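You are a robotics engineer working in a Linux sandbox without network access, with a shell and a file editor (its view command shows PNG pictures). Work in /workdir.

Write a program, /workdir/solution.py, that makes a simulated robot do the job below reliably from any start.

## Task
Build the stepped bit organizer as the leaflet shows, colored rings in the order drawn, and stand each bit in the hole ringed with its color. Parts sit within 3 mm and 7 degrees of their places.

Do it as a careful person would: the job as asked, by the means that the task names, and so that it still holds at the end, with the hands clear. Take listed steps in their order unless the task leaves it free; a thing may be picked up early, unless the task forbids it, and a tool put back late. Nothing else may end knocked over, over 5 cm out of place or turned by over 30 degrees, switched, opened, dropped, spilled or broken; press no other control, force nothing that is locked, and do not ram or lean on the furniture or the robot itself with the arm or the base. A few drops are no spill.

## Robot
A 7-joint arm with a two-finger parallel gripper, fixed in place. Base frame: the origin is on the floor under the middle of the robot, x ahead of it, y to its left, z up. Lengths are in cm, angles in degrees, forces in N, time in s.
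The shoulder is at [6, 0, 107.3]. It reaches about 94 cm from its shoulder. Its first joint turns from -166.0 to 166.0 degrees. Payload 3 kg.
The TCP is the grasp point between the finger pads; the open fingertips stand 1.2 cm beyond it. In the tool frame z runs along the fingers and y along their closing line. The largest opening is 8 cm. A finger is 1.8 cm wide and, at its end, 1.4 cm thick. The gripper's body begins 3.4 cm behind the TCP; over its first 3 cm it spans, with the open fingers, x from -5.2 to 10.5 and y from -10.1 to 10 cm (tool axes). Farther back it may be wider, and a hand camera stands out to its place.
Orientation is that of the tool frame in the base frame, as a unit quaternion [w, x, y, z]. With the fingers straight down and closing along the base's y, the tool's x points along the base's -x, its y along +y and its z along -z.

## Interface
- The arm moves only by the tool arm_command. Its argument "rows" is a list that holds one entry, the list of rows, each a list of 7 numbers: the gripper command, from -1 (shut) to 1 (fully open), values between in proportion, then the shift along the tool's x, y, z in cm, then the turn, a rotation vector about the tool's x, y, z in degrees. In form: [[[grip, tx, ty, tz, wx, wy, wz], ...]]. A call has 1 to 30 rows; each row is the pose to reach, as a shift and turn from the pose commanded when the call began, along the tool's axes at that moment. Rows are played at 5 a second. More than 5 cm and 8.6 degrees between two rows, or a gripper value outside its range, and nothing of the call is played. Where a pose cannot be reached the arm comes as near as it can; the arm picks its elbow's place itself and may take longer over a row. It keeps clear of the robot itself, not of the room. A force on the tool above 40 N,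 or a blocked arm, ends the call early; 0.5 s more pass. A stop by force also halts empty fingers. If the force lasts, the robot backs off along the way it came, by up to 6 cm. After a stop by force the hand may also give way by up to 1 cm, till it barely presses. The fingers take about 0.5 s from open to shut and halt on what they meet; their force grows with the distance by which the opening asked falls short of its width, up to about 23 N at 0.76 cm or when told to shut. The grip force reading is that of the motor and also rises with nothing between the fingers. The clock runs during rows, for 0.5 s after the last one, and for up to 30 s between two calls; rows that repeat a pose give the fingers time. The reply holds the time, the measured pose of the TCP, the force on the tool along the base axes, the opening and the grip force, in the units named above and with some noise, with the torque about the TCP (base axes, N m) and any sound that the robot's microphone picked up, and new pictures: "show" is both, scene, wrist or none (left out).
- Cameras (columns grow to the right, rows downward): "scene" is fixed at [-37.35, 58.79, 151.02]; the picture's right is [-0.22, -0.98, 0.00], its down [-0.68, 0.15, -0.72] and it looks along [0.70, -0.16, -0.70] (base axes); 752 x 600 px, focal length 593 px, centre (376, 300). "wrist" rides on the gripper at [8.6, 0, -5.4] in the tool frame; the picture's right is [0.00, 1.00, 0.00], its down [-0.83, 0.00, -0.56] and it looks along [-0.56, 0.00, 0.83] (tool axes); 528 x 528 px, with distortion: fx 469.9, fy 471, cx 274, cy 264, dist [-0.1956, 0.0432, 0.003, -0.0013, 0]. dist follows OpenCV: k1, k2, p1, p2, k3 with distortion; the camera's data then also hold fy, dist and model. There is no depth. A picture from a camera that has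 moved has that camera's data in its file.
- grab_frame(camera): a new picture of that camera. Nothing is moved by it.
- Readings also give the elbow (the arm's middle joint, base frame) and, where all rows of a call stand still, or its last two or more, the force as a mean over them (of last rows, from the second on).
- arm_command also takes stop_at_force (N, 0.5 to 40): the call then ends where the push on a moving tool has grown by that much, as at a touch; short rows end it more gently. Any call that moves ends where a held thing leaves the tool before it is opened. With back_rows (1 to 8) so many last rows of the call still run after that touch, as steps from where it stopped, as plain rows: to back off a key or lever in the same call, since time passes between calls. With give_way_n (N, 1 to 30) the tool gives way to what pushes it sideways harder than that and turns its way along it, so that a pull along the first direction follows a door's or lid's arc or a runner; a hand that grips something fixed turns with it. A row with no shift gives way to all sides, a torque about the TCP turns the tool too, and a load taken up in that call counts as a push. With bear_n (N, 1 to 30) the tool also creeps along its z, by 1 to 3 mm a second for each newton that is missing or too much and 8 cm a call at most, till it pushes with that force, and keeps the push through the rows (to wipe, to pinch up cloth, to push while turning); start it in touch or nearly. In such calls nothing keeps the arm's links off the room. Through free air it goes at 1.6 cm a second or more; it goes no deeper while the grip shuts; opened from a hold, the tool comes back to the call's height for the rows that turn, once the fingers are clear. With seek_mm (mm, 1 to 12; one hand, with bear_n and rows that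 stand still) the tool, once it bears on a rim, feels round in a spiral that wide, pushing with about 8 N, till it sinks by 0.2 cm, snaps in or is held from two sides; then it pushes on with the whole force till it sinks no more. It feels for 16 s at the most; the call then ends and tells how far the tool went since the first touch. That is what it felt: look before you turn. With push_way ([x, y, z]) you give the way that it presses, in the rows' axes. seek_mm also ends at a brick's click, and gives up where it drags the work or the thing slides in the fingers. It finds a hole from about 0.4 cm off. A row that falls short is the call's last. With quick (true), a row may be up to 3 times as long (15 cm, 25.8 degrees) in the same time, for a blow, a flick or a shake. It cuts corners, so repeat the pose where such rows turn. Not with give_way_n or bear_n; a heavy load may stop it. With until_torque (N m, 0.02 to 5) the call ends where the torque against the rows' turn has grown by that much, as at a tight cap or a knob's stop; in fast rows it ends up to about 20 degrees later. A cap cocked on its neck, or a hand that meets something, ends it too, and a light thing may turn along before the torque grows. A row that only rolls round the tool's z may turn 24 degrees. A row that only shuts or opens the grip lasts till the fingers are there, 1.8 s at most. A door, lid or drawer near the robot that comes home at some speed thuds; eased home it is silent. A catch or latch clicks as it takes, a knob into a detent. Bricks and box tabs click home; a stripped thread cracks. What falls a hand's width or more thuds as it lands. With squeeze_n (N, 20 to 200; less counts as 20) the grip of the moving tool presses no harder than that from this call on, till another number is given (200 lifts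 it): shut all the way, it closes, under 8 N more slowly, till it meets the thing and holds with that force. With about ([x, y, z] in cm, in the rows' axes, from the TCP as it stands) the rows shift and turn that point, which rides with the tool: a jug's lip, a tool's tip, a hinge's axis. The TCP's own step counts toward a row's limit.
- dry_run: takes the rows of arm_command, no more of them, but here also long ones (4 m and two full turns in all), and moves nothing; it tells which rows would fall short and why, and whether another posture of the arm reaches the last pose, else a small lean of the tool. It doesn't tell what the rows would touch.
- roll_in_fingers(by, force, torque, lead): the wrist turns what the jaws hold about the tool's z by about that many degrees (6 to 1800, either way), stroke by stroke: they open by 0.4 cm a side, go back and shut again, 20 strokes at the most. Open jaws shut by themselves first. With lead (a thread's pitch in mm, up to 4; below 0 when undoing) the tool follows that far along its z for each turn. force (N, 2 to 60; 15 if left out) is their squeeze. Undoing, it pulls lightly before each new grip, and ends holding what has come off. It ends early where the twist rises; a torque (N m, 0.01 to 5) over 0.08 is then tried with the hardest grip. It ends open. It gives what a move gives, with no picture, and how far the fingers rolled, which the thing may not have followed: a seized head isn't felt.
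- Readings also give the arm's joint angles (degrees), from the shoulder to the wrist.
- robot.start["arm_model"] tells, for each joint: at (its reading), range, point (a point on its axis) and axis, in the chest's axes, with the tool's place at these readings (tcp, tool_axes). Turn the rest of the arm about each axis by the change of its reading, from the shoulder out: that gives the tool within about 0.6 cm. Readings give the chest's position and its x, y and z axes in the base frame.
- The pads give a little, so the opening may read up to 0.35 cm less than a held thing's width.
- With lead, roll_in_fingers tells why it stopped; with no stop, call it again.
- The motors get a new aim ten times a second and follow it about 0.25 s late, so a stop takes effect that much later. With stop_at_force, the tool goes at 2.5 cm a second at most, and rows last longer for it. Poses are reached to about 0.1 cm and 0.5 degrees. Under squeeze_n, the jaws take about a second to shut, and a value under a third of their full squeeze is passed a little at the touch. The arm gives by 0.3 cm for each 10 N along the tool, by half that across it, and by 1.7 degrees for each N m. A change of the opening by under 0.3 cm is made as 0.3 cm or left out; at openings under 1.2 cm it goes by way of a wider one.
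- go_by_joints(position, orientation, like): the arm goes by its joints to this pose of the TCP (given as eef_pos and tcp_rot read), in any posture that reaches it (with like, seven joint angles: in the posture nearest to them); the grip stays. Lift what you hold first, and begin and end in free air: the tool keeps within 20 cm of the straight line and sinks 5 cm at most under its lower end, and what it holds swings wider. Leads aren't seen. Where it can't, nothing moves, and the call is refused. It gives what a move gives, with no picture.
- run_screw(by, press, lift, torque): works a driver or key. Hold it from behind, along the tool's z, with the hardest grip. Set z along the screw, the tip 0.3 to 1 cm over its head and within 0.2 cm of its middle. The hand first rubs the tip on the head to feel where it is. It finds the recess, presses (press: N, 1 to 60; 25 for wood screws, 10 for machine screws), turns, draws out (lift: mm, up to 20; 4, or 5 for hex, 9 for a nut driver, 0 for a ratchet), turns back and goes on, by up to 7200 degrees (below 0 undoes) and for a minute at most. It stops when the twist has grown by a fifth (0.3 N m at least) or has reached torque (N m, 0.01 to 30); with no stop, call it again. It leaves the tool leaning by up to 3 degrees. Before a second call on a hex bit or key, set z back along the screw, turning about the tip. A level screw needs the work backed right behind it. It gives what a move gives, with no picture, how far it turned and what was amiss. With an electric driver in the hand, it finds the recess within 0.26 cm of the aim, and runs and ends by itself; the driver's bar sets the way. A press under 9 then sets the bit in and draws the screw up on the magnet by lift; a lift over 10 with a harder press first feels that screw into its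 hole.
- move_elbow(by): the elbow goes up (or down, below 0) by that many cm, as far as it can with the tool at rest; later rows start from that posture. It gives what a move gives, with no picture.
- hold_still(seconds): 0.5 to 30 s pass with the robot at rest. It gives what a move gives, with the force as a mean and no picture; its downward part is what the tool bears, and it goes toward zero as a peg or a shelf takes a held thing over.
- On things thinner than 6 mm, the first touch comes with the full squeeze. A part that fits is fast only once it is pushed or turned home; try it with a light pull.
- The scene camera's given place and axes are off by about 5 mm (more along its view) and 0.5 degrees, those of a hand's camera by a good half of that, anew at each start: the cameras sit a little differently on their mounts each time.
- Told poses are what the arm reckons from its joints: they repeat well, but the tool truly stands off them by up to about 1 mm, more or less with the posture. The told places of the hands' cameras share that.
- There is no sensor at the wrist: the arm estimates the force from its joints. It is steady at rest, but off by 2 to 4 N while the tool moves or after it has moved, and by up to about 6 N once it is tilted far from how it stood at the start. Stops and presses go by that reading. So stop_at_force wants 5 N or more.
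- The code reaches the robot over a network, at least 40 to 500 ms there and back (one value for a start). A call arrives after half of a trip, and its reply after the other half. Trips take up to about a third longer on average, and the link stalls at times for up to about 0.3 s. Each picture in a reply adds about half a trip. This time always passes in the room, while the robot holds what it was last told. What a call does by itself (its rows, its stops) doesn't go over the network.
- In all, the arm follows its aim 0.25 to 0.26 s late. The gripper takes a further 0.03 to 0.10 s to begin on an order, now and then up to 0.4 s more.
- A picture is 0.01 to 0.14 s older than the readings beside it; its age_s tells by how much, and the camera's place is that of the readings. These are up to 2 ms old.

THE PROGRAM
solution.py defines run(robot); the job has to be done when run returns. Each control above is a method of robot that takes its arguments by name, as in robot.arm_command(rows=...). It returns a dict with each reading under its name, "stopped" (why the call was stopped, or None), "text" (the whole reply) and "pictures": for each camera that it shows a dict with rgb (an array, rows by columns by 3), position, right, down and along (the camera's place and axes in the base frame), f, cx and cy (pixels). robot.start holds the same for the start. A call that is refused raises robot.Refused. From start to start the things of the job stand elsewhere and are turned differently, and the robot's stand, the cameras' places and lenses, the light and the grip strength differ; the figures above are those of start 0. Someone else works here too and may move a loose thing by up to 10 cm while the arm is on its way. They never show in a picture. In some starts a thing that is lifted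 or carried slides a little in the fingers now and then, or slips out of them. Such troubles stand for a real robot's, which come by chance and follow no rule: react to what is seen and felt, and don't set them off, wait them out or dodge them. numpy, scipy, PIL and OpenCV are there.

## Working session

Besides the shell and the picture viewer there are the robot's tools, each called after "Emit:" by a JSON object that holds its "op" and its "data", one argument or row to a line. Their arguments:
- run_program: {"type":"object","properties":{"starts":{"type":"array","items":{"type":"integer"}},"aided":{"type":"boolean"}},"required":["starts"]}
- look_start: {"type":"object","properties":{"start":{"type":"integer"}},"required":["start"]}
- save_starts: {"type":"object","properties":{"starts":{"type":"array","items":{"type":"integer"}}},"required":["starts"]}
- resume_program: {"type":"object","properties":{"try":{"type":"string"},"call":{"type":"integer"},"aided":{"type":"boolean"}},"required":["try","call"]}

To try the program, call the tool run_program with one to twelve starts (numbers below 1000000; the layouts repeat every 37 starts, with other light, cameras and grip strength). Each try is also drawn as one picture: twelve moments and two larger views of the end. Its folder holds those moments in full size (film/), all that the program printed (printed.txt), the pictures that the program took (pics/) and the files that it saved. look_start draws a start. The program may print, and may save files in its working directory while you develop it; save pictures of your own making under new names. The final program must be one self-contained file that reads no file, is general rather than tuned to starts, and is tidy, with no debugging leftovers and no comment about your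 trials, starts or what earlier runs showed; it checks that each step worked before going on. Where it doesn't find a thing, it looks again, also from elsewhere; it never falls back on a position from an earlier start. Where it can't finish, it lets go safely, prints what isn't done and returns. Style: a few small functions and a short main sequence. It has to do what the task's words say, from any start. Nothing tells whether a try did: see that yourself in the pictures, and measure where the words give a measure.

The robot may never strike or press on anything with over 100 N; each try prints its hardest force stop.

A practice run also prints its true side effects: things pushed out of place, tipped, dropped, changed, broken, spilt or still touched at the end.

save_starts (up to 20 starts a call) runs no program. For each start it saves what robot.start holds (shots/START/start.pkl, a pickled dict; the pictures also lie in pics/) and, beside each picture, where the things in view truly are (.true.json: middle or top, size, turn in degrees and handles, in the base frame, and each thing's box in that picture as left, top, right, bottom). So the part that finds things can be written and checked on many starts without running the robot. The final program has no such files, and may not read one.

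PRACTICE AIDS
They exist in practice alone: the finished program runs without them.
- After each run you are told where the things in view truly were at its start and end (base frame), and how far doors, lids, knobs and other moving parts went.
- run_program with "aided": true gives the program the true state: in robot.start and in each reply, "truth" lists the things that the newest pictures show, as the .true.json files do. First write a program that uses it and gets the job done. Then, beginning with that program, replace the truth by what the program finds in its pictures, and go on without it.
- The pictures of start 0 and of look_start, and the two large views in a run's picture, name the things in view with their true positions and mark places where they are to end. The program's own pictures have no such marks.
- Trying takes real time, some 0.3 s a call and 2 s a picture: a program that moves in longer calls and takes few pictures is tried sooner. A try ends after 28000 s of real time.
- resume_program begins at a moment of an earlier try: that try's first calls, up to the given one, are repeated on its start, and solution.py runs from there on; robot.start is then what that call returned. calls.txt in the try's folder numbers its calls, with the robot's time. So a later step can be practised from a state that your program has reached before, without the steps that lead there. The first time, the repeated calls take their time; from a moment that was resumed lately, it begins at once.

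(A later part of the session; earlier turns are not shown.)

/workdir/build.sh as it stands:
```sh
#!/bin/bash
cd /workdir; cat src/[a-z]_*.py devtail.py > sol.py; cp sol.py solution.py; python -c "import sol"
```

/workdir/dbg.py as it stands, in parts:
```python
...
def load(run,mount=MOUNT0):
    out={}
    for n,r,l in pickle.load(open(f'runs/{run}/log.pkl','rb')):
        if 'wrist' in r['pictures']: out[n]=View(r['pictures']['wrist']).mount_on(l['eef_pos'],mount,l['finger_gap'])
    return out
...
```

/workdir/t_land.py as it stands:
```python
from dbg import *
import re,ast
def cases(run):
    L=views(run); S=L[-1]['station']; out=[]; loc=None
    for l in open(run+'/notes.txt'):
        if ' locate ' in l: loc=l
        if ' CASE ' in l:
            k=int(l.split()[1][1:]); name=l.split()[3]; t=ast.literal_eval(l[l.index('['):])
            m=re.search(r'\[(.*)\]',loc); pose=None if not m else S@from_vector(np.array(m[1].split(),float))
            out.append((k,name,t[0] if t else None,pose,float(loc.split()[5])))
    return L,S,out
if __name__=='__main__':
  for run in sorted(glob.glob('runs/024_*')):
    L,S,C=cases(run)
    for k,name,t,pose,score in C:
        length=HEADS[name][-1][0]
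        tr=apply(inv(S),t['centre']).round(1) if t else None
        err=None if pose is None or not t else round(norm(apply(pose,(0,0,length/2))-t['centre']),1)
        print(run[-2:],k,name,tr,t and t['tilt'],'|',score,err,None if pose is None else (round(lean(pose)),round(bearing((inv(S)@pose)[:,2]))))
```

```bash
cd /workdir && cat src/d_arm.py src/e_job.py
```

```text
# -------------------------------------------------------------------------------------------- arm

class Setback(Exception):
    """A step has not worked."""


class Blocked(Setback):
    """A part cannot be taken as it lies."""


class Arm:
    """The robot's arm. Rows count from the pose last commanded, so that pose is kept as the aim."""

    def __init__(self, robot):
        self.robot, self.reply = robot, robot.start
        self.aim, self.opening, self.mount = self.pose, 8.0, CAMERA_MOUNT
        self.shoulder = np.add(robot.start["chest position"], robot.start["arm_model"]["point"][1])

    @property
    def pose(self):
        pose = shift(*self.reply["eef_pos"])
        pose[:3, :3] = Rotation.from_quat(np.roll(self.reply["tcp_rot"], -1)).as_matrix()
        return pose

    @property
    def gap(self):
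        return self.reply["finger_gap"]

    @property
    def is_empty(self):
        return self.gap < 0.1

    def outward(self, point):
        return bearing(point - self.shoulder)

    def twist(self, pose):
        """About the last joint's angle at that pose."""
        return wrap(self.outward(pose[:3, 3]) - bearing(pose[:3, 1]) + 135) - 45

    def stretch(self, pose):
        """About how far the wrist is from the shoulder at that pose."""
        flange = apply(pose, (0, 0, -20.7)) - self.shoulder
        along = flange @ pose[:3, 2]
        return np.hypot(along, np.sqrt(flange @ flange - along ** 2) - 8.8)

    def may_reach(self, pose):
        return 22 < self.stretch(pose) < 71.2 and -196 < self.twist(pose) < 106

    def raised(self, pose, height):
        """The pose at that height at least, drawn in towards the shoulder as far as the reach demands."""
        inward = turn(z=self.outward(pose[:3, 3]))[:3, 0] * -0.5
        poses = (shift(*k * inward[:2], max(height - pose[2, 3], 0)) @ pose for k in range(20))
        return next(filter(self.may_reach, poses), shift(z=max(height - pose[2, 3], 0)) @ pose)

    def line(self, start, end, step=3.0, angle=7.0):
        """Poses along a straight move, with the hand turning the way that its last joint allows."""
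        spin = wrap(self.outward(end[:3, 3]) - self.outward(start[:3, 3])) + self.twist(start) - self.twist(end)
        tilt, way = to_vector(inv(turn(z=spin) @ start) @ end)[3:], end[:3, 3] - start[:3, 3]
        count = int(max(norm(way) / step, (abs(spin) + norm(tilt)) / angle)) + 1
        poses = [turn(z=share * spin) @ start @ turn(*share * tilt) for share in np.arange(1, count + 1) / count]
        for i, pose in enumerate(poses):
            pose[:3, 3] = start[:3, 3] + way * (i + 1) / count
        return poses

    def row(self, pose, opening):
        return [float(np.clip(opening / 4 - 1, -1, 1)), *to_vector(inv(self.aim) @ pose).tolist()]

    def reaches(self, waypoints):
        legs = [self.line(start, end, 15, 36) for start, end in zip([self.aim, *waypoints], waypoints)]
        rows = np.array([self.row(pose, self.opening) for leg in legs for pose in leg])
        for before, rotation in zip(rows[:, 4:], rows[1:, 4:]):
            other_way = rotation * (1 - 360 / (norm(rotation) + 1e-9))
            if norm(other_way - before) < norm(rotation - before):
                rotation[:] = other_way
        return "would fall short" not in self.robot.dry_run(rows=[rows.tolist()])

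    def play(self, poses, **options):
        """Runs through the poses and tells why they were stopped, if they were."""
        for first in range(0, len(poses), 22):
            batch = poses[first:first + 22]
            self.reply = self.robot.arm_command(rows=[[self.row(pose, self.opening) for pose in batch]], **options)
            self.aim = batch[-1]
            if self.reply["stopped"] or not near(self.aim, self.pose, 1.0, 3):
                self.aim = shift(*(self.pose - self.aim)[:3, 3]) @ self.aim
                if not near(self.aim, self.pose, 1.0, 0.7):
                    self.aim = self.pose
                return self.reply["stopped"] or "the arm fell short"

    def move(self, *waypoints, step=3.0):
        legs = [self.line(start, end, step) for start, end in zip([self.aim, *waypoints], waypoints)]
        if reason := self.play([pose for leg in legs for pose in leg + leg[-1:] * (len(leg) > 1)]):
            raise Setback(reason)

    def feel(self, pose, force):
        """Moves gently towards the pose, as far as nothing pushes back with that force."""
        self.play(self.line(self.aim, pose, 0.4), stop_at_force=force)

    def wiggle(self, centre, radius):
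        """Presses lightly, circles and twists about the centre, so that a part on a rim finds its way in."""
        poses = []
        for i in range(1, 22):
            size = min(i / 10, 1) * (i < 20)
            step = turn(z=75 * i) @ shift(size * radius, 0, -0.14) @ turn(z=size * 0.5 * np.sin(1.9 * i) - 75 * i)
            poses.append(centre @ step @ inv(centre) @ self.aim)
        self.play(poses, stop_at_force=14)

    def grip(self, *openings, **options):
        self.reply = self.robot.arm_command(rows=[[self.row(self.aim, opening) for opening in openings]], **options)
        self.opening = openings[-1]
        if options or self.reply["stopped"]:
            self.aim = self.pose

    def look(self):
        """A picture from the hand, once it has settled; the pose read then also corrects the aim."""
        self.reply = self.robot.arm_command(rows=[[self.row(self.aim, self.opening)] * 2], show="wrist")
        view = View(self.reply["pictures"]["wrist"]).mount_on(self.reply["eef_pos"], self.mount, self.gap)
        share = 0.3 if near(self.aim, view.hand, 0.2, 0.7) else 1.0
        self.aim = self.aim @ from_vector(share * to_vector(inv(self.aim) @ view.hand))
        return view

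    def viewpoints(self, point, distance, side, elevation):
        """Poses from which the camera faces the point, lower and lower; side counts from straight outward."""
        for angle in range(elevation, 29, -4):
            camera = turn(z=self.outward(point) + side + 90) @ turn(x=90 + angle) @ shift(z=-distance)
            yield shift(*point) @ camera @ inv(self.mount)


# -------------------------------------------------------------------------------------- the bench

class Job:
    """The arm, the poses of the station, the base and the block, the leaflet's steps, and what is held."""

    def __init__(self, robot):
        self.arm = Arm(robot)
        self.station = self.base = self.block = self.held = self.hold = None
        self.sides = [Side("left side", -1), Side("right side", 1)]
        self.rails = [Rail(name, step) for step, name in enumerate(LEAFLET)]
        rows = [[Bit(colour, rail) for colour in ring_places(rail.name)] for rail in self.rails[::-1]]
        self.steps = [self.sides, *([rail] for rail in self.rails), *rows]
        self.bits, self.parts = sum(rows, []), sum(self.steps, [])

    def set_station(self, pose):
        self.station, self.base, self.block = pose, pose, pose @ BLOCK_PLACE
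        for side in self.sides:
            side.pose = pose @ side.parking

    def at(self, x, y, z=0.0):
        return apply(self.station, (x, y, z))

    def solids(self, *but):
        """The base, the block and the located parts, except those of the named shapes."""
        pieces = [(BASE, self.base), (BLOCK, self.block)] + [(part.shape, part.pose) for part in self.parts]
        return solids_of((shape, pose) for shape, pose in pieces if pose is not None and shape not in but)

    def obstacles(self, *but):
        return self.solids(*but) + [solid.moved(self.station) for solid in FURNITURE]

    def is_free(self, socket):
        return all(part.pose is None or norm((part.pose - socket)[:3, 3]) > 1 for part in self.parts)

    def frame(self):
        """The base and the sides and rails that are built on it, each as its shape and pose."""
        return [(BASE, self.base)] + [(part.shape, part.pose) for part in self.sides + self.rails if part.done]

    def goal(self, part):
        if isinstance(part, Bit):
            return Place(part.rail.pose @ part.hole, part.entry, [(part.rail.shape, part.rail.pose)])
        return Place(self.base @ part.goal, part.entry, self.frame())

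    def move_base(self, pose):
        """Notes that the base has shifted on the mat, along with all that is built on it."""
        self.base = shift(*pose[:2, 3], self.base[2, 3]) @ turn(z=bearing(pose[:, 0]))
        for part in self.parts:
            if part.done:
                part.pose = self.base @ part.goal

    def move_block(self, pose):
        """Notes that the block has shifted on the mat, along with the bits in it."""
        for bit in self.in_block():
            bit.pose = pose @ inv(self.block) @ bit.pose
        self.block = pose

    def in_block(self):
        block = BLOCK.at(self.block)
        return [bit for bit in self.bits if bit.pose is not None and clearance(bit.pose[None, :3, 3], block) < 0]

    def rests(self, part):
        """Free places where the part can be set down to be taken anew, in groups from the best to the worst."""
        loose = self.solids(part.shape, BLOCK)
        groups = [[Place(self.station @ spot @ part.grounded(attitude)) for spot in part.rest_spots]
                  for attitude in part.attitudes]
        if isinstance(part, Bit):
            groups.insert(0, [Place(self.block @ hole, HOLE_DEPTH, [(BLOCK, self.block)]) for hole in BLOCK_HOLES])
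        return [[place for place in group if clearance(apply(place.pose, part.shape.skin), loose) > 1.5]
                for group in groups]

    def travel(self, pose, lead=0.0):
        """Goes up, across and down to the pose, no higher than the hand, its load and the lead call for."""
        arm, obstacles = self.arm, self.obstacles() + [HEADROOM.moved(self.station)]
        load = [apply(self.hold, self.held.shape.skin)] if self.held else []
        skin = np.vstack([BODY_SKIN, finger_skin(max(arm.gap, arm.opening)), *load])
        for height in min(arm.aim[2, 3], pose[2, 3] + lead) + np.arange(0, 40, 1.0):
            start, end = arm.raised(arm.aim, height), arm.raised(pose, max(height, pose[2, 3] + lead))
            if all(clearance(apply(p, skin), obstacles) > 1.4 for p in [start, *arm.line(start, end, 2)]):
                return arm.move(start, end, pose, step=2.5 if self.held else 4.0)
        raise Setback("there is no free way")

    def look_at(self, point, distance, side=0, elevation=58):
        arm, obstacles = self.arm, self.obstacles()
        for farther, share in product((0, 6, 12), (1, 0.6, 0.3, 0)):
            for pose in arm.viewpoints(point, distance + farther, side * share, elevation):
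                skin = apply(pose, np.vstack([BODY_SKIN, finger_skin(8)]))
                if arm.may_reach(pose) and clearance(skin, obstacles) > 2.5 and arm.reaches([pose]):
                    self.travel(pose)
                    return arm.look()
        raise Setback("there is no viewpoint")


# ---------------------------------------------------------------------------------------- finding

def station_sightings(arm):
    """Rough poses of the station: from the scene camera, then from the hand, raised and swung round."""
    arm.move(shift(z=max(108 - arm.aim[2, 3], 0)) @ arm.aim)
    yield spot_station(View(arm.robot.start["pictures"]["scene"]))
    for direction in (30, -20, 80, -70):
        arm.move(shift(*arm.shoulder) @ turn(z=direction) @ shift(38, 0, 20) @ FINGERS_DOWN)
        yield spot_station(View(arm.robot.grab_frame(camera="scene")["pictures"]["scene"]))
        yield spot_station(arm.look())


def find_station(job):
    """Locates the station by its base, and gives the view that has confirmed it."""
    for rough in station_sightings(job.arm):
        if rough is not None:
            job.set_station(rough)
            view = job.look_at(job.at(0, -2), 44)
            pose, support = fit(BASE, rough, [view], (1.5, 1.5, 0.4, 0.3, 0.3, 1.5))
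            if support > 0.6:
                job.set_station(pose)
                return view
    raise Setback("the base is not found")


def calibrate(job, overview):
    """Finds the hand camera's true mount along with the base's pose, from views all round the base."""
    views = [overview] + [job.look_at(job.at(x, 0), distance, side)
                          for x, distance, side in ((6, 27, 85), (10, 21, 0), (-6, 27, -85), (-10, 21, 0))]
    station, mount = job.station, job.arm.mount
    pieces, others = [(BASE, station)], job.solids(BASE)
    corners = apply(station, [(x, y, 0) for x in (-10, 10) for y in (-7, 7)])
    motions = [fit_together(pieces, [view], (0.6, 0.6, 0.5, 0.4, 0.4, 0.5), station, others)[0] for view in views]
    seen = np.array([view.project(apply(motion, corners)) for view, motion in zip(views, motions)])
    level = shift(*station[:2, 3], BASE_HEIGHT) @ turn(z=bearing(station[:, 0]))
    spread = np.array([1, 1, 0.04, 0.02, 0.02, 1, 0.4, 0.4, 0.5, 0.4, 0.4, 0.4])

    def seat(view, x):
        return inv(view.hand @ mount @ from_vector(x[6:])) @ level @ from_vector(x[:6]) @ inv(station)

    def misses(x):
        return np.r_[np.ravel([view.pixels(apply(seat(view, x), corners)) for view in views] - seen), x / spread]

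    x = least_squares(misses, np.zeros(12), loss="soft_l1").x
    change, support = align(pieces, views, lambda view, change: seat(view, x + change), spread / 2, others, False)
    note("calibrate", x + change, support)
    if support < 0.6:
        raise Setback("the hand camera could not be calibrated")
    job.set_station(level @ from_vector((x + change)[:6]))
    job.arm.mount = mount @ from_vector((x + change)[6:])


def track(job, pieces, views):
    """Where the first of the pieces, a slab, now stands on the mat; the other pieces go with it."""
    others, best, found = job.solids(*dict(pieces)), 0.45, None
    for x, y in sorted(product(range(-9, 10, 3), repeat=2), key=norm):
        moved = [(shape, shift(x, y) @ pose) for shape, pose in pieces]
        motion, support = fit_together(moved, views, (1, 1, 0.01, 0.01, 0.01, 3), moved[0][1], others)
        if support > best:
            best, found = support, motion @ moved[0][1]
        if best > 0.68:
            break
    if found is None:
        raise Setback("it is not found")
    note("track", inv(pieces[0][1]) @ found, best)
    return found


def survey_block(job):
    """Measures the block; the heads' colours tell which hole holds each of the bits not yet seen."""
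    views = [job.look_at(apply(job.block, (0, 0, 2)), 34, side, 66) for side in (0, 50)]
    job.move_block(track(job, [(BLOCK, job.block)], views))
    bits = [bit for bit in job.bits if bit.pose is None and bit.lost is None]
    holes = [job.block @ hole for hole in BLOCK_HOLES if job.is_free(job.block @ hole)]
    woods = [view.colour_at(apply(job.block, plan_grid((7, 10), 1).reshape(-1, 3))) for view in views]
    distances = np.zeros((len(bits), len(holes)))
    for (view, wood), (i, bit), (k, hole) in product(zip(views, woods), enumerate(bits), enumerate(holes)):
        head = view.colour_at(apply(hole, bit.crown))
        distances[i, k] += 0.5 if head is None or wood is None else colour_distance(head - wood, bit.colour) / 2
    for i, k in zip(*linear_sum_assignment(distances ** 2)):
        note("bit", bits[i].colour, k, distances[i, k])
        if distances[i, k] < 0.8:
            bits[i].pose = holes[k]


def survey_base(job):
    """Measures the base with what is built on it, and gives the views."""
    views = [job.look_at(apply(job.base, (0, 0, 4)), 36, side, 62) for side in (-35, 35)]
    job.move_base(track(job, job.frame(), views))
    return views


def sockets(job, part):
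    """The poses in which the part stands in one of the free holes or slots that take it."""
    if isinstance(part, Bit):
        poses = [job.block @ hole for hole in BLOCK_HOLES]
        poses += [job.goal(bit).pose for bit in job.bits if bit.rail.done]
    else:
        poses = [job.base @ part.goal] + ([job.station @ part.parking] if isinstance(part, Side) else [])
    return list(filter(job.is_free, poses))


def guesses(job, part, views, point):
    """Groups of rough poses of the part round the point, the likelier ones first."""
    yield [pose for pose in sockets(job, part) if norm(pose[:2, 3] - point[:2]) < 8]
    if isinstance(part, Bit):
        mat = apply(job.station, plan_grid((38, 14), 1.0).reshape(-1, 3) + (0, -5, MAT_Z + 0.2))
        for head in spot_heads(part.colour, views, point, mat, job.obstacles()):
            yield [shift(*head) @ attitude @ shift(z=-HEAD_MIDDLE) for attitude in part.lies]
    else:
        ground, others = shift(*point[:2], BASE_HEIGHT + part.level), job.solids()
        for attitude in part.lies:
            yield [guess for view in views for guess in spot_part(part, attitude, view, ground, others)]


def plausible(job, part, pose):
    """Whether the part would there stand in a socket, or else rest on something without cutting into it."""
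    if any(near(pose, socket, 1.5, 15) for socket in sockets(job, part)):
        return True
    points = np.vstack([part.shape.skin] + [solid.pose[:3, 3] for solid in part.shape.solids])
    return abs(clearance(apply(pose, points), job.obstacles())) < 0.5


def locate(job, part, views, point):
    """Gives the part the plausible pose round the point that the views confirm best, if there is one."""
    others, best, found = job.solids(), part.proof, None
    for group in guesses(job, part, views, point):
        for guess in group:
            score, pose = confirm(part, guess, views, part.wide_spread, others)
            if score > best and plausible(job, part, pose):
                best, found = score, pose
        if best > 1.3 * part.proof:
            break
    part.pose = found
    note("locate", part.name, best, None if part.pose is None else inv(job.station) @ part.pose)


def search(job, part):
    """Looks where the part was last seen, then all over the bench; other lost parts are noted on the way."""
    points = [job.at(x, y, MAT_Z) for x, y in ((-36, -3), (-12, -6), (12, -6), (34, -3), (-52, 8), (52, 0))]
    if part.lost is not None:
        last = np.r_[part.lost[:2, 3], points[0][2]]
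        points = [last] + sorted(points, key=lambda point: norm(point - last))
    job.arm.opening = 8
    for point in points:
        views = [job.look_at(point, part.sight, side, 64) for side in part.sides]
        for other in [part] + [rail for rail in job.rails if isinstance(part, Rail) and rail is not part]:
            if other.pose is None:
                locate(job, other, views, point)
        if part.pose is not None:
            return
    raise Setback("it is not found")


def inspect(job, part, views):
    """Measures the part anew; it counts as lost if it is not about where it was."""
    score, pose = confirm(part, part.pose, views, part.spread, job.solids(part.shape) + [MAT.moved(job.station)])
    note("inspect", part.name, score, inv(part.pose) @ pose)
    if score < 0.75 * part.proof:
        part.lose(part.pose)
        raise Setback("it is not where it was")
    part.pose = pose


def seated(job, part):
    goal = job.goal(part).pose
    return part.miss(part.pose, goal).max() < 0.3 and lean(inv(goal) @ part.pose) < 6
```

```bash
cd /workdir && cat src/f_plan.py devtail.py sab.py ed.py
```

```text
# --------------------------------------------------------------------------------------- planning

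# A grip, the fingers' opening for it, the part's pose as it is taken, and where and how it is put.
Plan = namedtuple("Plan", "grip opening source place")

STANDOFF = shift(z=-5.5)


def awkwardness(job, hand):
    """Prefers a hand that points down, faces the leaflet and has not far to go, on an arm that is bent."""
    facing = wrap(bearing(hand[:3, 1]) - bearing(job.station[:3, 0]) - 180)
    way = abs(job.arm.twist(hand) - job.arm.twist(job.arm.aim)) / 800 + norm((hand - job.arm.aim)[:3, 3]) / 50
    return (180 - lean(hand)) / 30 + abs(facing) / 150 + way + max(job.arm.stretch(hand) - 70, 0) / 2


def stances(job, hand_on_part, poses, spins):
    """The part's poses, of the given ones in all spins, at which the hand may be put on it; the best first."""
    found = []
    for (k, pose), spin in product(enumerate(poses), spins):
        hand = pose @ spin @ hand_on_part
        if hand[2, 2] < -0.3 and job.arm.may_reach(hand):
            found.append((awkwardness(job, hand), k, pose @ spin))
    return sorted(found, key=lambda entry: entry[0])


def free_opening(hand, openings, obstacles, own, margin):
    """The first of the openings with which the hand gets to that pose without a touch, if there is one."""
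    way = [hand @ shift(z=-back) for back in (0, 1.5, 3.5, 5.5)]
    if all(clearance(apply(pose, BODY_SKIN), obstacles + own) > 0.35 for pose in way):
        for opening in openings:
            if all(clearance(apply(pose, finger_skin(opening)), obstacles) > margin for pose in way):
                return opening


def berths(job, part, grip, places):
    """The places in which the part can be put with that grip, each in the part's best spin first."""
    obstacles = job.obstacles(part.shape)
    for _, k, pose in stances(job, grip.settled, [place.pose for place in places], part.spins):
        if free_opening(pose @ grip.settled, [grip.width + 0.7], obstacles, part.shape.at(pose), 0.1):
            yield places[k]._replace(pose=pose)


def plans(job, part, places, grips):
    """Ways to take the part and put it in one of the places, the cheapest first."""
    obstacles, ranked = job.obstacles(part.shape), []
    for grip in grips:
        if sources := stances(job, grip.pose, [part.pose], part.spins[:1] if grip.is_makeshift else part.spins):
            if targets := [(0,)] if grip.is_makeshift else stances(job, grip.pose, [place.pose for place in places], part.spins):
                ranked.append((grip.cost + sources[0][0] + targets[0][0], grip, sources))
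    for spares, margin in (((1.4, 0.8), 0.14), ((0.8, 0.4, 0.2), 0.05)):
        for _, grip, sources in sorted(ranked, key=lambda entry: entry[0]):
            for _, _, pose in sources:
                openings = np.add(grip.width, spares)
                if opening := free_opening(pose @ grip.pose, openings, obstacles, part.shape.at(pose), margin):
                    for place in islice(berths(job, part, grip, places), 1):
                        yield Plan(grip, opening, pose, place)
                    break


def choose_plan(job, part, options):
    """The first plan that the arm can follow, for groups of places each with the grips that suit them."""
    for places, grips in options:
        for plan in islice(plans(job, part, places, grips), 10):
            pick, put = plan.source @ plan.grip.pose, plan.place.pose @ plan.grip.settled
            if job.arm.reaches([pick @ STANDOFF, pick, shift(z=4) @ pick, shift(z=4) @ put, put]):
                return plan
    raise Blocked("no grip reaches it")


def choose_place(job, groups):
    """The first of the places that can be reached with the part as it lies in the fingers now."""
    grip = Grip(inv(job.hold), job.arm.gap, 0)
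    for places in groups:
        for place in islice(berths(job, job.held, grip, places), 6):
            if job.arm.reaches([shift(z=4) @ place.pose @ grip.pose, place.pose @ grip.pose]):
                return place
    raise Setback("it cannot be put anywhere as it is held")


# --------------------------------------------------------------------------------------- handling

def take(job, part, options):
    """Goes over the part, measures it from there, grips it and lifts it. Tells where it is to go."""
    arm = job.arm
    plan = choose_plan(job, part, options)
    for _ in range(3):
        standoff, arm.opening = plan.source @ plan.grip.pose @ STANDOFF, plan.opening
        job.travel(standoff)
        inspect(job, part, [arm.look()])
        plan = choose_plan(job, part, [([plan.place], [plan.grip]), *options])
        if near(plan.source @ plan.grip.pose @ STANDOFF, standoff, 1.2, 6):
            break
    else:
        raise Setback("it is not seen the same way twice")
    pick = plan.source @ plan.grip.pose
    note("take", part.name, inv(job.station) @ pick, plan.opening, plan.grip.cost, inv(job.station) @ plan.place.pose)
    arm.opening = plan.opening
    arm.move(pick @ shift(z=-3.2), step=1.0)
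    arm.feel(pick, 10)
    part.lose(part.pose)
    if not near(arm.pose, pick, 0.3, 2):
        raise Setback("the fingers met something")
    arm.grip(min(plan.grip.width + 0.1, plan.opening - 0.3), 0, 0, **{"give_way_n": 8} if plan.grip.is_makeshift else {})
    job.held, job.hold = part, inv(plan.grip.settled)
    arm.move(shift(z=3.2) @ arm.aim, step=0.8)
    if arm.is_empty:
        raise Setback("the fingers have missed it")
    if not plan.grip.is_makeshift:
        measure_hold(job, arm.look())
    if near(job.hold @ plan.grip.settled, np.eye(4), 0.3, 3):
        return plan.place
    return choose_place(job, [[plan.place], *job.rests(part)])


def measure_hold(job, view):
    """Measures how the part lies in the fingers; a slide has to show clearly to be believed."""
    part, expected, others = job.held, view.hand @ job.hold, job.solids()
    if job.arm.is_empty:
        raise Setback("it has slipped out of the fingers")
    pose, support = fit(part.shape, expected, [view], (0.04, 0.04, 0.02, 0.5, 1, 0.3), others, view.hand, False)
    for spread in ((0.08, 0.05, 0.3, 0.7, 2.5, 0.5), (0.5, 0.1, 0.7, 5, 7, 2)):
        if support < 0.9:
            slid, better = fit(part.shape, expected, [view], spread, others, view.hand)
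            if better > support + 0.05 + spread[0] / 5:
                pose, support = slid, better
    note("hold", inv(view.hand) @ pose @ inv(job.hold), support, job.arm.gap)
    if support < 0.3:
        raise Setback("it does not lie in the fingers as it should")
    job.hold = inv(view.hand) @ pose
    return pose


def measure_place(job, place, view):
    """Where this picture shows the place to be, by its marks."""
    others = job.solids(*dict(place.marks)) + job.held.shape.at(view.hand @ job.hold)
    motion, support = fit_together(place.marks, [view], (0.15, 0.15, 0.04, 0.05, 0.05, 0.3), place.pose, others)
    if support < 0.8:
        shifted, better = fit_together(place.marks, [view], (0.7, 0.7, 0.04, 0.05, 0.05, 2), place.pose, others)
        if better > support + 0.1:
            motion, support = shifted, better
    note("place", inv(place.pose) @ motion @ place.pose, support)
    if support < 0.35:
        raise Setback("its place is not where it was")
    return motion @ place.pose


def line_up(job, place):
    """Brings the held part just over its place, and tells where the pictures show that place."""
    arm, part, target = job.arm, job.held, place.pose
    over = shift(z=place.entry + part.hover)
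    in_sight = isinstance(part, Bit) and lean(target @ inv(job.hold)) > 128
    if not in_sight:
        job.travel(over @ target @ inv(job.hold) @ part.aside)
        view = arm.look()
        measure_hold(job, view)
        target = measure_place(job, place, view)
    job.travel(over @ target @ inv(job.hold), lead=1.5)
    for _ in range(3):
        view = arm.look()
        pose = measure_hold(job, view)
        if in_sight:
            target = measure_place(job, place, view)
        miss = part.miss(pose, over @ target)
        note("line up", inv(over @ target) @ pose, miss)
        if miss[:2].max() > part.play / 2 or miss[2] > 0.2:
            arm.move(over @ target @ inv(pose) @ arm.aim)
        if miss[:2].max() < 2 * part.play and miss[2] < 0.3:
            break
    return target


def insert(job, place):
    """Lowers the held part into its place and lets go once it is seen to be down."""
    arm, part = job.arm, job.held
    for offset in (0, 0, 1, -1, 2, -2):
        target = line_up(job, place)
        above = arm.aim @ shift(offset * part.play)
        bottom = shift(z=-place.entry - part.hover - 0.3) @ above
        if offset:
            arm.move(above)
        arm.feel(bottom, 6)
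        note("touch", inv(target) @ arm.pose @ job.hold)
        if part.miss(arm.pose @ job.hold, target)[2] > 0.3:
            arm.wiggle(target, 1.6 * part.play)
            arm.feel(shift(z=bottom[2, 3] - arm.aim[2, 3]) @ arm.aim, 7)
        pose = measure_hold(job, arm.look())
        note("down", inv(target) @ pose, arm.reply["ft_force"])
        if part.miss(pose, target)[2] < 0.3:
            if place.marks[0][0] is not BLOCK:
                job.move_base(target @ inv(place.pose) @ job.base)
            return release(job, target)
        arm.move(shift(z=above[2, 3] - arm.aim[2, 3] + 0.5) @ arm.aim, step=0.8)
    raise Setback("it does not go in")


def release(job, pose):
    arm = job.arm
    job.held.pose, job.held = pose, None
    arm.grip(arm.gap + 0.8, arm.gap + 0.8)
    arm.move(arm.aim @ STANDOFF, step=1.5)


def lay_down(job, depth):
    """Lowers the held part until it touches what is under it, and lets go."""
    job.arm.feel(shift(z=-depth) @ job.arm.aim, 6)
    release(job, job.arm.pose @ job.hold)


def put(job, place):
    if place.entry:
        return insert(job, place)
    job.travel(shift(z=2) @ place.pose @ inv(job.hold))
    lay_down(job, 3.5)


def free_hand(job):
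    """Backs the hand off after a setback; what it still holds goes to the best rest that can be managed."""
    arm, part = job.arm, job.held
    for passed_over in range(3):
        arm.look()
        if not job.held or arm.is_empty:
            break
        with suppress(Setback):
            arm.move(shift(z=2) @ arm.aim, step=0.8)
            return put(job, choose_place(job, job.rests(part)[passed_over:]))
    if job.held and not arm.is_empty:
        return lay_down(job, 25)
    if job.held:
        job.held = None
        part.lose(arm.pose @ job.hold)
    if clearance(apply(arm.aim, finger_skin(arm.gap)), job.obstacles()) < 1.5 or arm.aim[2, 3] < BASE_HEIGHT + 7:
        arm.move(arm.aim @ STANDOFF, step=1.5)


# -------------------------------------------------------------------------------------- the job

def install(job, part):
    """Takes the part to its goal and checks that it sits there, or else to a rest for a better grip."""
    if part.pose is None:
        search(job, part)
    if not seated(job, part):
        makeshifts = list(part.makeshifts(job.station))
        options = [(places, part.grips if places[0].entry else part.grips + makeshifts)
                   for places in [[job.goal(part)], *job.rests(part)] if places]
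        put(job, take(job, part, options))
        inspect(job, part, [job.arm.look()])
    note("seated?", inv(job.goal(part).pose) @ part.pose)
    if seated(job, part):
        part.pose, part.done = job.goal(part).pose, True


def make_room(job, part):
    """Moves the bit that is most in the hand's way to the part to a hole of the block farther off."""
    def distance(pose):
        return norm(pose[:2, 3] - middle[:2] + 2 * turn(z=job.arm.outward(middle))[:2, 0])

    middle = apply(part.pose, part.shape.skin.mean(0))
    for bit in sorted(job.in_block(), key=lambda bit: distance(bit.pose)):
        holes = [place for place in job.rests(bit)[0] if distance(place.pose) > max(distance(bit.pose) + 2, 8)]
        if bit is not part and holes and distance(bit.pose) < 12:
            put(job, take(job, bit, [(holes, bit.grips)]))
            return inspect(job, bit, [job.arm.look()])


def review(job):
    """Looks over the organizer; a part that is not seen to sit in its place counts as not done."""
    job.arm.opening = 8
    views = survey_base(job)
    for part in job.parts:
        if part.done and (attempt(job, inspect, part, views) or not seated(job, part)):
            part.done = False


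def attempt(job, step, *arguments):
    """Runs a step. If it meets a setback, this frees the hand and gives the setback."""
    try:
        step(job, *arguments)
    except (Setback, job.arm.robot.Refused) as setback:
        name = " ".join([step.__name__] + [part.name for part in arguments[:1]])
        print(f"{name}: {setback}")
        note("SETBACK", name, str(setback), job.station is not None and inv(job.station) @ job.arm.pose)
        if step is not free_hand and job.station is not None and attempt(job, free_hand):
            attempt(job, free_hand)
        return setback


def prepare(job):
    calibrate(job, find_station(job))
    survey_block(job)


def build(job, rounds):
    """Goes through the leaflet's steps in their order; within a step, what fails is tried again."""
    for parts in job.steps:
        for repeat, part, again in product(range(rounds), parts, (False, True)):
            setback = not part.done and attempt(job, install, part)
            if isinstance(setback, Blocked):
                if repeat and part in job.bits:
                    attempt(job, make_room, part)
            elif setback and again:
                attempt(job, survey_base)
                attempt(job, survey_block)
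        if not all(part.done or part in job.bits for part in parts):
            return


def withdraw(job):
    job.arm.move(job.arm.raised(job.arm.aim, BASE_HEIGHT + 20))


def run(robot):
    job = Job(robot)
    if not all(attempt(job, prepare) for _ in range(3)):
        attempt(job, search, job.rails[0])
        build(job, rounds=4)
        attempt(job, review)
        build(job, rounds=2)
    attempt(job, withdraw)
    missing = [part.name for part in job.parts if not part.done]
    print("Not done: " + ", ".join(missing) if missing else "The organizer is built and filled.")


# ===== development only =====
import pickle as _pickle, time as _time, traceback as _tb
np.set_printoptions(precision=2, suppress=True, linewidth=200)
_LOG, _VIEWS, _JOB = [], [], []
def _fmt(a):
    if isinstance(a, np.ndarray) and a.shape == (4, 4): return str(to_vector(a).round(2))
    if isinstance(a, (float, np.floating)): return f"{a:.2f}"
    return str(a)
def note(*a):
    t = _JOB[0].arm.reply.get("time_s", 0) if _JOB else 0
    _LOG.append(f"{t:.0f}s v{len(_VIEWS)-1} " + " ".join(_fmt(x) for x in a))
    if _JOB: open("notes.txt", "a").write(_LOG[-1] + "\n")
_look = Arm.look
def _look2(self):
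    v = _look(self); j = _JOB[0]
    _VIEWS.append(dict(pic=self.reply["pictures"]["wrist"], eef=self.reply["eef_pos"], gap=self.gap, mount=self.mount, t=self.reply["time_s"],
                       station=j.station, held=j.held and j.held.name, hold=j.hold, poses={p.name: p.pose for p in j.parts}, truth=self.reply.get("truth")))
    return v
Arm.look = _look2
_play = Arm.play
def _play2(self, poses, **o):
    r = _play(self, poses, **o)
    if r and not o: note("STOP", r, self.reply["ft_force"])
    return r
Arm.play = _play2
_grip = Arm.grip
def _grip2(self, *a, **o):
    before = self.pose; _grip(self, *a, **o)
    if o or self.reply["stopped"]: note("GRIP", self.reply["stopped"], inv(before) @ self.pose, self.reply["ft_force"], self.gap)
Arm.grip = _grip2
_init = Job.__init__
def _init2(self, robot):
    _init(self, robot); _JOB[:] = [self]
Job.__init__ = _init2
_run = run
def run(robot):
    t = _time.process_time(); _LOG.clear(); _VIEWS.clear()
    try:
        _run(robot)
    except Exception:
        note("CRASH", _tb.format_exc()); print(_tb.format_exc()[-600:])
    note("cpu", _time.process_time() - t)
    for v in _VIEWS:
        v["pic"] = dict(v["pic"], rgb=cv2.imencode(".jpg", v["pic"]["rgb"], [cv2.IMWRITE_JPEG_QUALITY, 97, cv2.IMWRITE_JPEG_SAMPLING_FACTOR, cv2.IMWRITE_JPEG_SAMPLING_FACTOR_444])[1])
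    _pickle.dump(_VIEWS, open("views.pkl", "wb"))


# ===== test hook: bits are let go on their way, to practise the recovery =====
_sab = {"mode": "MODE", "count": COUNT}
_play0 = Arm.play
def _play3(self, poses, **o):
    job = _JOB[0]
    if "rng" not in _sab:
        _sab["rng"] = np.random.default_rng(int(self.robot.start["pictures"]["scene"]["rgb"].sum()))
        _sab["drops"] = set(_sab["rng"].choice([b.name for b in job.bits], _sab["count"], replace=False))
    if job.held is not None and job.held.name in _sab["drops"] and len(poses) > 10 and not o:
        _sab["drops"].remove(job.held.name); k = int(_sab["rng"].integers(5, min(12, len(poses) - 4)))
        rows = [self.row(p, 0 if i < k else self.gap + 1.2) for i, p in enumerate(poses[:k + 3])]
        self.reply = self.robot.arm_command(rows=[rows]); self.aim = poses[k + 2]; self.grip(0, 0, 0)
        return "dropped on purpose"
    return _play0(self, poses, **o)
Arm.play = _play3

if _sab["mode"] == "survey":
    _install = install
    def install(job, part):
        if part in job.bits and part.pose is None and part.lost is not None:
            last = np.r_[part.lost[:2, 3], BASE_HEIGHT + MAT_Z]; job.arm.opening = 8
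            views = [job.look_at(last, part.sight, side, 64) for side in (-40, 40)]
            locate(job, part, views, last)
            note("CASE", part.name, [t for t in (job.arm.reply.get("truth") or []) if t.get("name", "").startswith(part.colour)])
            part.done, part.pose = True, job.goal(part).pose
            return
        _install(job, part)
    def review(job): pass
def sub(path, old, new, count=1):
    s=open(path).read()
    assert old in s, (path, old[:60])
    open(path,'w').write(s.replace(old,new,count))
def cut(path, start, end, new):
    s=open(path).read(); i=s.index(start); j=s.index(end,i) if end else len(s)
    open(path,'w').write(s[:i]+new+s[j:])
```

```bash
cd /workdir && cp -r src tmp/src_v4 && ./build.sh && ls runs | tail -30 && ls runs/025_* | head -30 && head -20 runs/$(ls runs | grep ^025 | head -1)/calls.txt && cat dbg.py t_search.py t_land3.py
```

```text
019_start9
020_start21
020_start31
020_start5
020_start7
020_start8
020_start9
021_start9
022_start9
023_start11
023_start12
023_start13
023_start14
023_start15
023_start17
023_start18
023_start19
023_start4
023_start6
024_start12
024_start14
024_start17
024_start19
024_start5
025_start23
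025_start24
025_start26
025_start27
025_start29
025_start33
runs/025_start23:
calls.txt
film
film.png
notes.txt
pics
printed.txt
solution.py
views.pkl

runs/025_start24:
calls.txt
film
film.png
notes.txt
pics
printed.txt
solution.py
views.pkl

runs/025_start26:
calls.txt
film
film.png
notes.txt
pics
printed.txt
solution.py
views.pkl

1 0.8 s arm_command
2 1.0 s dry_run
3 3.4 s arm_command
4 4.3 s arm_command
5 4.6 s dry_run
6 8.2 s arm_command
7 9.2 s arm_command
8 9.3 s dry_run
9 13.1 s arm_command
10 14.1 s arm_command
11 14.2 s dry_run
12 17.6 s arm_command
13 18.6 s arm_command
14 18.7 s dry_run
15 22.5 s arm_command
16 23.5 s arm_command
17 24.6 s dry_run
18 27.8 s arm_command
19 28.8 s arm_command
20 28.9 s dry_run
import pickle,json,time,sys
import sol
from sol import *
from tools_montage import montage
np.set_printoptions(precision=3,suppress=True,linewidth=200)
def image(v,g=0.65):
    return (255*np.clip(v.light,0,1)**(g/2.2)).astype(np.uint8)[...,::-1].copy()
def draw(v,items,others=(),scale=1,im=None):
    im=image(v) if im is None else im
    if scale!=1: im=cv2.resize(im,None,fx=scale,fy=scale,interpolation=cv2.INTER_CUBIC)
    for k,(shape,pose) in enumerate(items):
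        t=Trace((shape,pose),v,lambda view,x: inv(view.pose),np.zeros(1),others)
        for p in t.pixels: cv2.circle(im,tuple(int(round(16*((q+.5)*scale-.5))) for q in p),12,[(0,255,0),(255,255,0),(0,255,255),(255,0,255)][k%4],-1,cv2.LINE_AA,4)
    return im
MOUNT0=CAMERA_MOUNT@from_vector([-0.135,0.19,0.68,-0.13,-0.16,0.08])
S0=shift(43.55,46.4,77.4)@turn(z=-45)@shift(0,3)
def load(run,mount=MOUNT0):
    out={}
    for n,r,l in pickle.load(open(f'runs/{run}/log.pkl','rb')):
        if 'wrist' in r['pictures']: out[n]=View(r['pictures']['wrist']).mount_on(l['eef_pos'],mount,l['finger_gap'])
    return out
import glob
class FakeRobot:
    def __init__(s): s.start=pickle.load(open('/workdir/shots/0/start.pkl','rb'))
PARTS={p.name:p for p in Job(FakeRobot()).parts}
def rundir(run): return glob.glob(f'/workdir/runs/{run:03d}_*')[0] if isinstance(run,int) else run
def views(run):
    L=pickle.load(open(rundir(run)+'/views.pkl','rb')); return L
def getview(d,mount=None):
    v=View(dict(d['pic'],rgb=cv2.imdecode(d['pic']['rgb'],1))).mount_on(d['eef'],d['mount'] if mount is None else mount,d['gap']); v.d=d; return v
def overlay(L,i,scale=1):
    """view i with the state as it stood at the next picture (so after this one's fit)"""
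    v=getview(L[i]); n=L[min(i+1,len(L)-1)]; items=[(PARTS[k].shape,p) for k,p in L[i]['poses'].items() if p is not None]
    held=[]
    if L[i]['held']: held=[(PARTS[L[i]['held']].shape,v.hand@(n['hold'] if n['held']==L[i]['held'] else L[i]['hold']))]
    solids=[s for sh,p in held for s in sh.at(p)]
    im=draw(v,held,scale=scale); 
    for sh,p in items:
        t=Trace((sh,p),v,lambda view,x: inv(view.pose),np.zeros(1),solids)
        for q in t.pixels: cv2.circle(im,tuple(int(round(16*((a+.5)*scale-.5))) for a in q),10,(255,255,0),-1,cv2.LINE_AA,4)
    return im
if __name__=='__main__':
    L=views(int(sys.argv[1])); idx=[int(a) for a in sys.argv[2:]]
    montage([overlay(L,i) for i in idx],'/workdir/tmp/m.png',min(4,len(idx)),0.8 if len(idx)>3 else 1,labels=idx)
from dbg import *
class FR:
    def __init__(s,i): s.start=pickle.load(open(f'/workdir/shots/{i}/start.pkl','rb'))
    def dry_run(s,rows): return {}
def state(run,k,i=0):
    j=Job(FR(i)); L=views(run); d=L[k]; j.set_station(d['station'])
    for p in j.parts: p.pose=d['poses'][p.name]
    return j,L
if __name__=='__main__':
  for run,i in (('runs/013_start5',5),('runs/013_start2',2),('runs/013_start16',16)):
    j,L=state(run,7,i); V=[getview(L[k]) for k in (7,8)]
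    for p in j.rails+j.sides[:1]:
        p.pose=None
        for a in p.lies:
            t=time.time(); o=j.solids()
            g=[x for v in V for x in spot_part(p,a,v,j.station@shift(-36,-3,MAT_Z-0.5),o,2)]; t1=time.time()
            s,pose=best_fit(p,g,V,(0.5,0.5,0.6,6,2,1.5),o)
            print(p.name,to_vector(a)[3:],len(g),round(s,2),None if pose is None else to_vector(inv(j.station)@pose).round(1),round(t1-t,1),round(time.time()-t1,1))
            if s>0.72: p.pose=pose; break
from t_land import *
from t_search import FR
from multiprocessing import Pool
def options(j,part):
    makeshifts = list(part.makeshifts(j.station))
    return [(places, part.grips if places[0].entry else part.grips + makeshifts) for places in [[j.goal(part)], *j.rests(part)] if places]
def one(a):
    run,i=a; L,S,C=cases(run); k,name,t,pose,score=C[i]
    length=HEADS[name][-1][0]
    if pose is None or norm(apply(pose,(0,0,length/2))-t['centre'])>0.6: return None
    j=Job(FR(int(run.split('start')[1]))); j.set_station(S)
    for p in j.parts: p.pose=L[k]['poses'][p.name]; p.done=p.pose is not None and norm((p.pose-j.base@p.goal)[:3,3])<0.5
    b=[b for b in j.bits if b.colour==name][0]; b.pose=pose; j.arm.aim=getview(L[k]).hand
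    s=f"{run[-2:]} {name} {apply(inv(S),t['centre']).round(1)} {round(lean(pose))},{round(bearing((inv(S)@pose)[:,2]))}"
    for _ in range(4):
        t0=time.time()
        try: p=choose_plan(j,b,options(j,b))
        except Setback: return s+f' BLOCKED {time.time()-t0:.0f}s'
        g=p.grip; h=inv(S)@p.source@g.pose
        s+=f" | {'M' if g.is_makeshift else 'F'} c{g.cost:.1f} o{p.opening:.1f}/{g.width:.1f} tilt{180-lean(h):.0f} ->{(inv(S)@p.place.pose)[0,3]:.0f},{lean(p.place.pose):.0f} {time.time()-t0:.0f}s"
        if norm((p.place.pose-j.goal(b).pose)[:3,3])<0.1: return s
        b.pose=p.place.pose if lean(p.place.pose)<100 or lean(p.place.pose)>170 else shift(*p.place.pose[:2,3],0)@shift(z=BASE_HEIGHT+MAT_Z+max(r for z,r in HEADS[name]))@turn(z=bearing(p.place.pose[:,2]))@turn(y=90)
    return s+' LOOP'
if __name__=='__main__':
    with Pool() as P:
        for s in P.imap(one,[(r,i) for r in sorted(glob.glob('runs/024_*')) for i in range(12)]):
            if s: print(s)
```

```bash
cd /workdir && python - <<'E'
import pickle,numpy as np
s=pickle.load(open('shots/0/start.pkl','rb'))
print({k:v for k,v in s.items() if k not in('pictures','text')})
E
```

```text
{'stopped': None, 'time_s': 0.0, 'eef_pos': [48.58, 4.27, 99.57], 'tcp_rot': [0.0, 0.0, 1.0, 0.0], 'ft_force': [0.0, 0.0, 0.0], 'wrist_torque': [0.0, 0.0, 0.0], 'finger_gap': 8.0, 'finger_force': 0.1, 'joint angles': [4.6, -14.6, 1.1, 146.8, 0.4, 47.8, 5.4], 'elbow': [6.0, 0.2, 139.98], 'chest position': [-0.01, 0.0, 107.32], 'chest axes': [[1.0, 0.0, 0.0], [0.0, 1.0, 0.0], [0.0, 0.0, 1.0]], 'arm_model': {'at': [4.65, -14.58, 1.08, 146.8, 0.39, 47.8, 5.4], 'range': [[-164.0, 164.0], [-99.0, 99.0], [-164.0, 164.0], [6.0, 174.0], [-164.0, 164.0], [-33.0, 179.0], [-209.0, 119.0]], 'point': [[6.0, 0.0, 0.0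], [6.0, 0.0, 0.0], [-1.93, -0.64, 30.58], [6.02, 0.16, 32.66], [39.84, 3.43, 12.96], [39.84, 3.43, 12.96], [48.59, 4.27, 2.26]], 'axis': [[0.0, 0.0, 1.0], [-0.081, 0.9967, 0.0], [-0.2509, -0.0204, 0.9678], [-0.0991, 0.9951, -0.0047], [0.7372, 0.0702, -0.672], [-0.0946, 0.9955, 0.0003], [-0.0004, 0.0003, -1.0]], 'slides': [False, False, False, False, False, False, False], 'tcp': [48.59, 4.27, -7.74], 'tool_axes': [[-1.0, -0.0004, 0.0004], [-0.0004, 1.0, 0.0003], [-0.0004, 0.0003, -1.0]]}}
```

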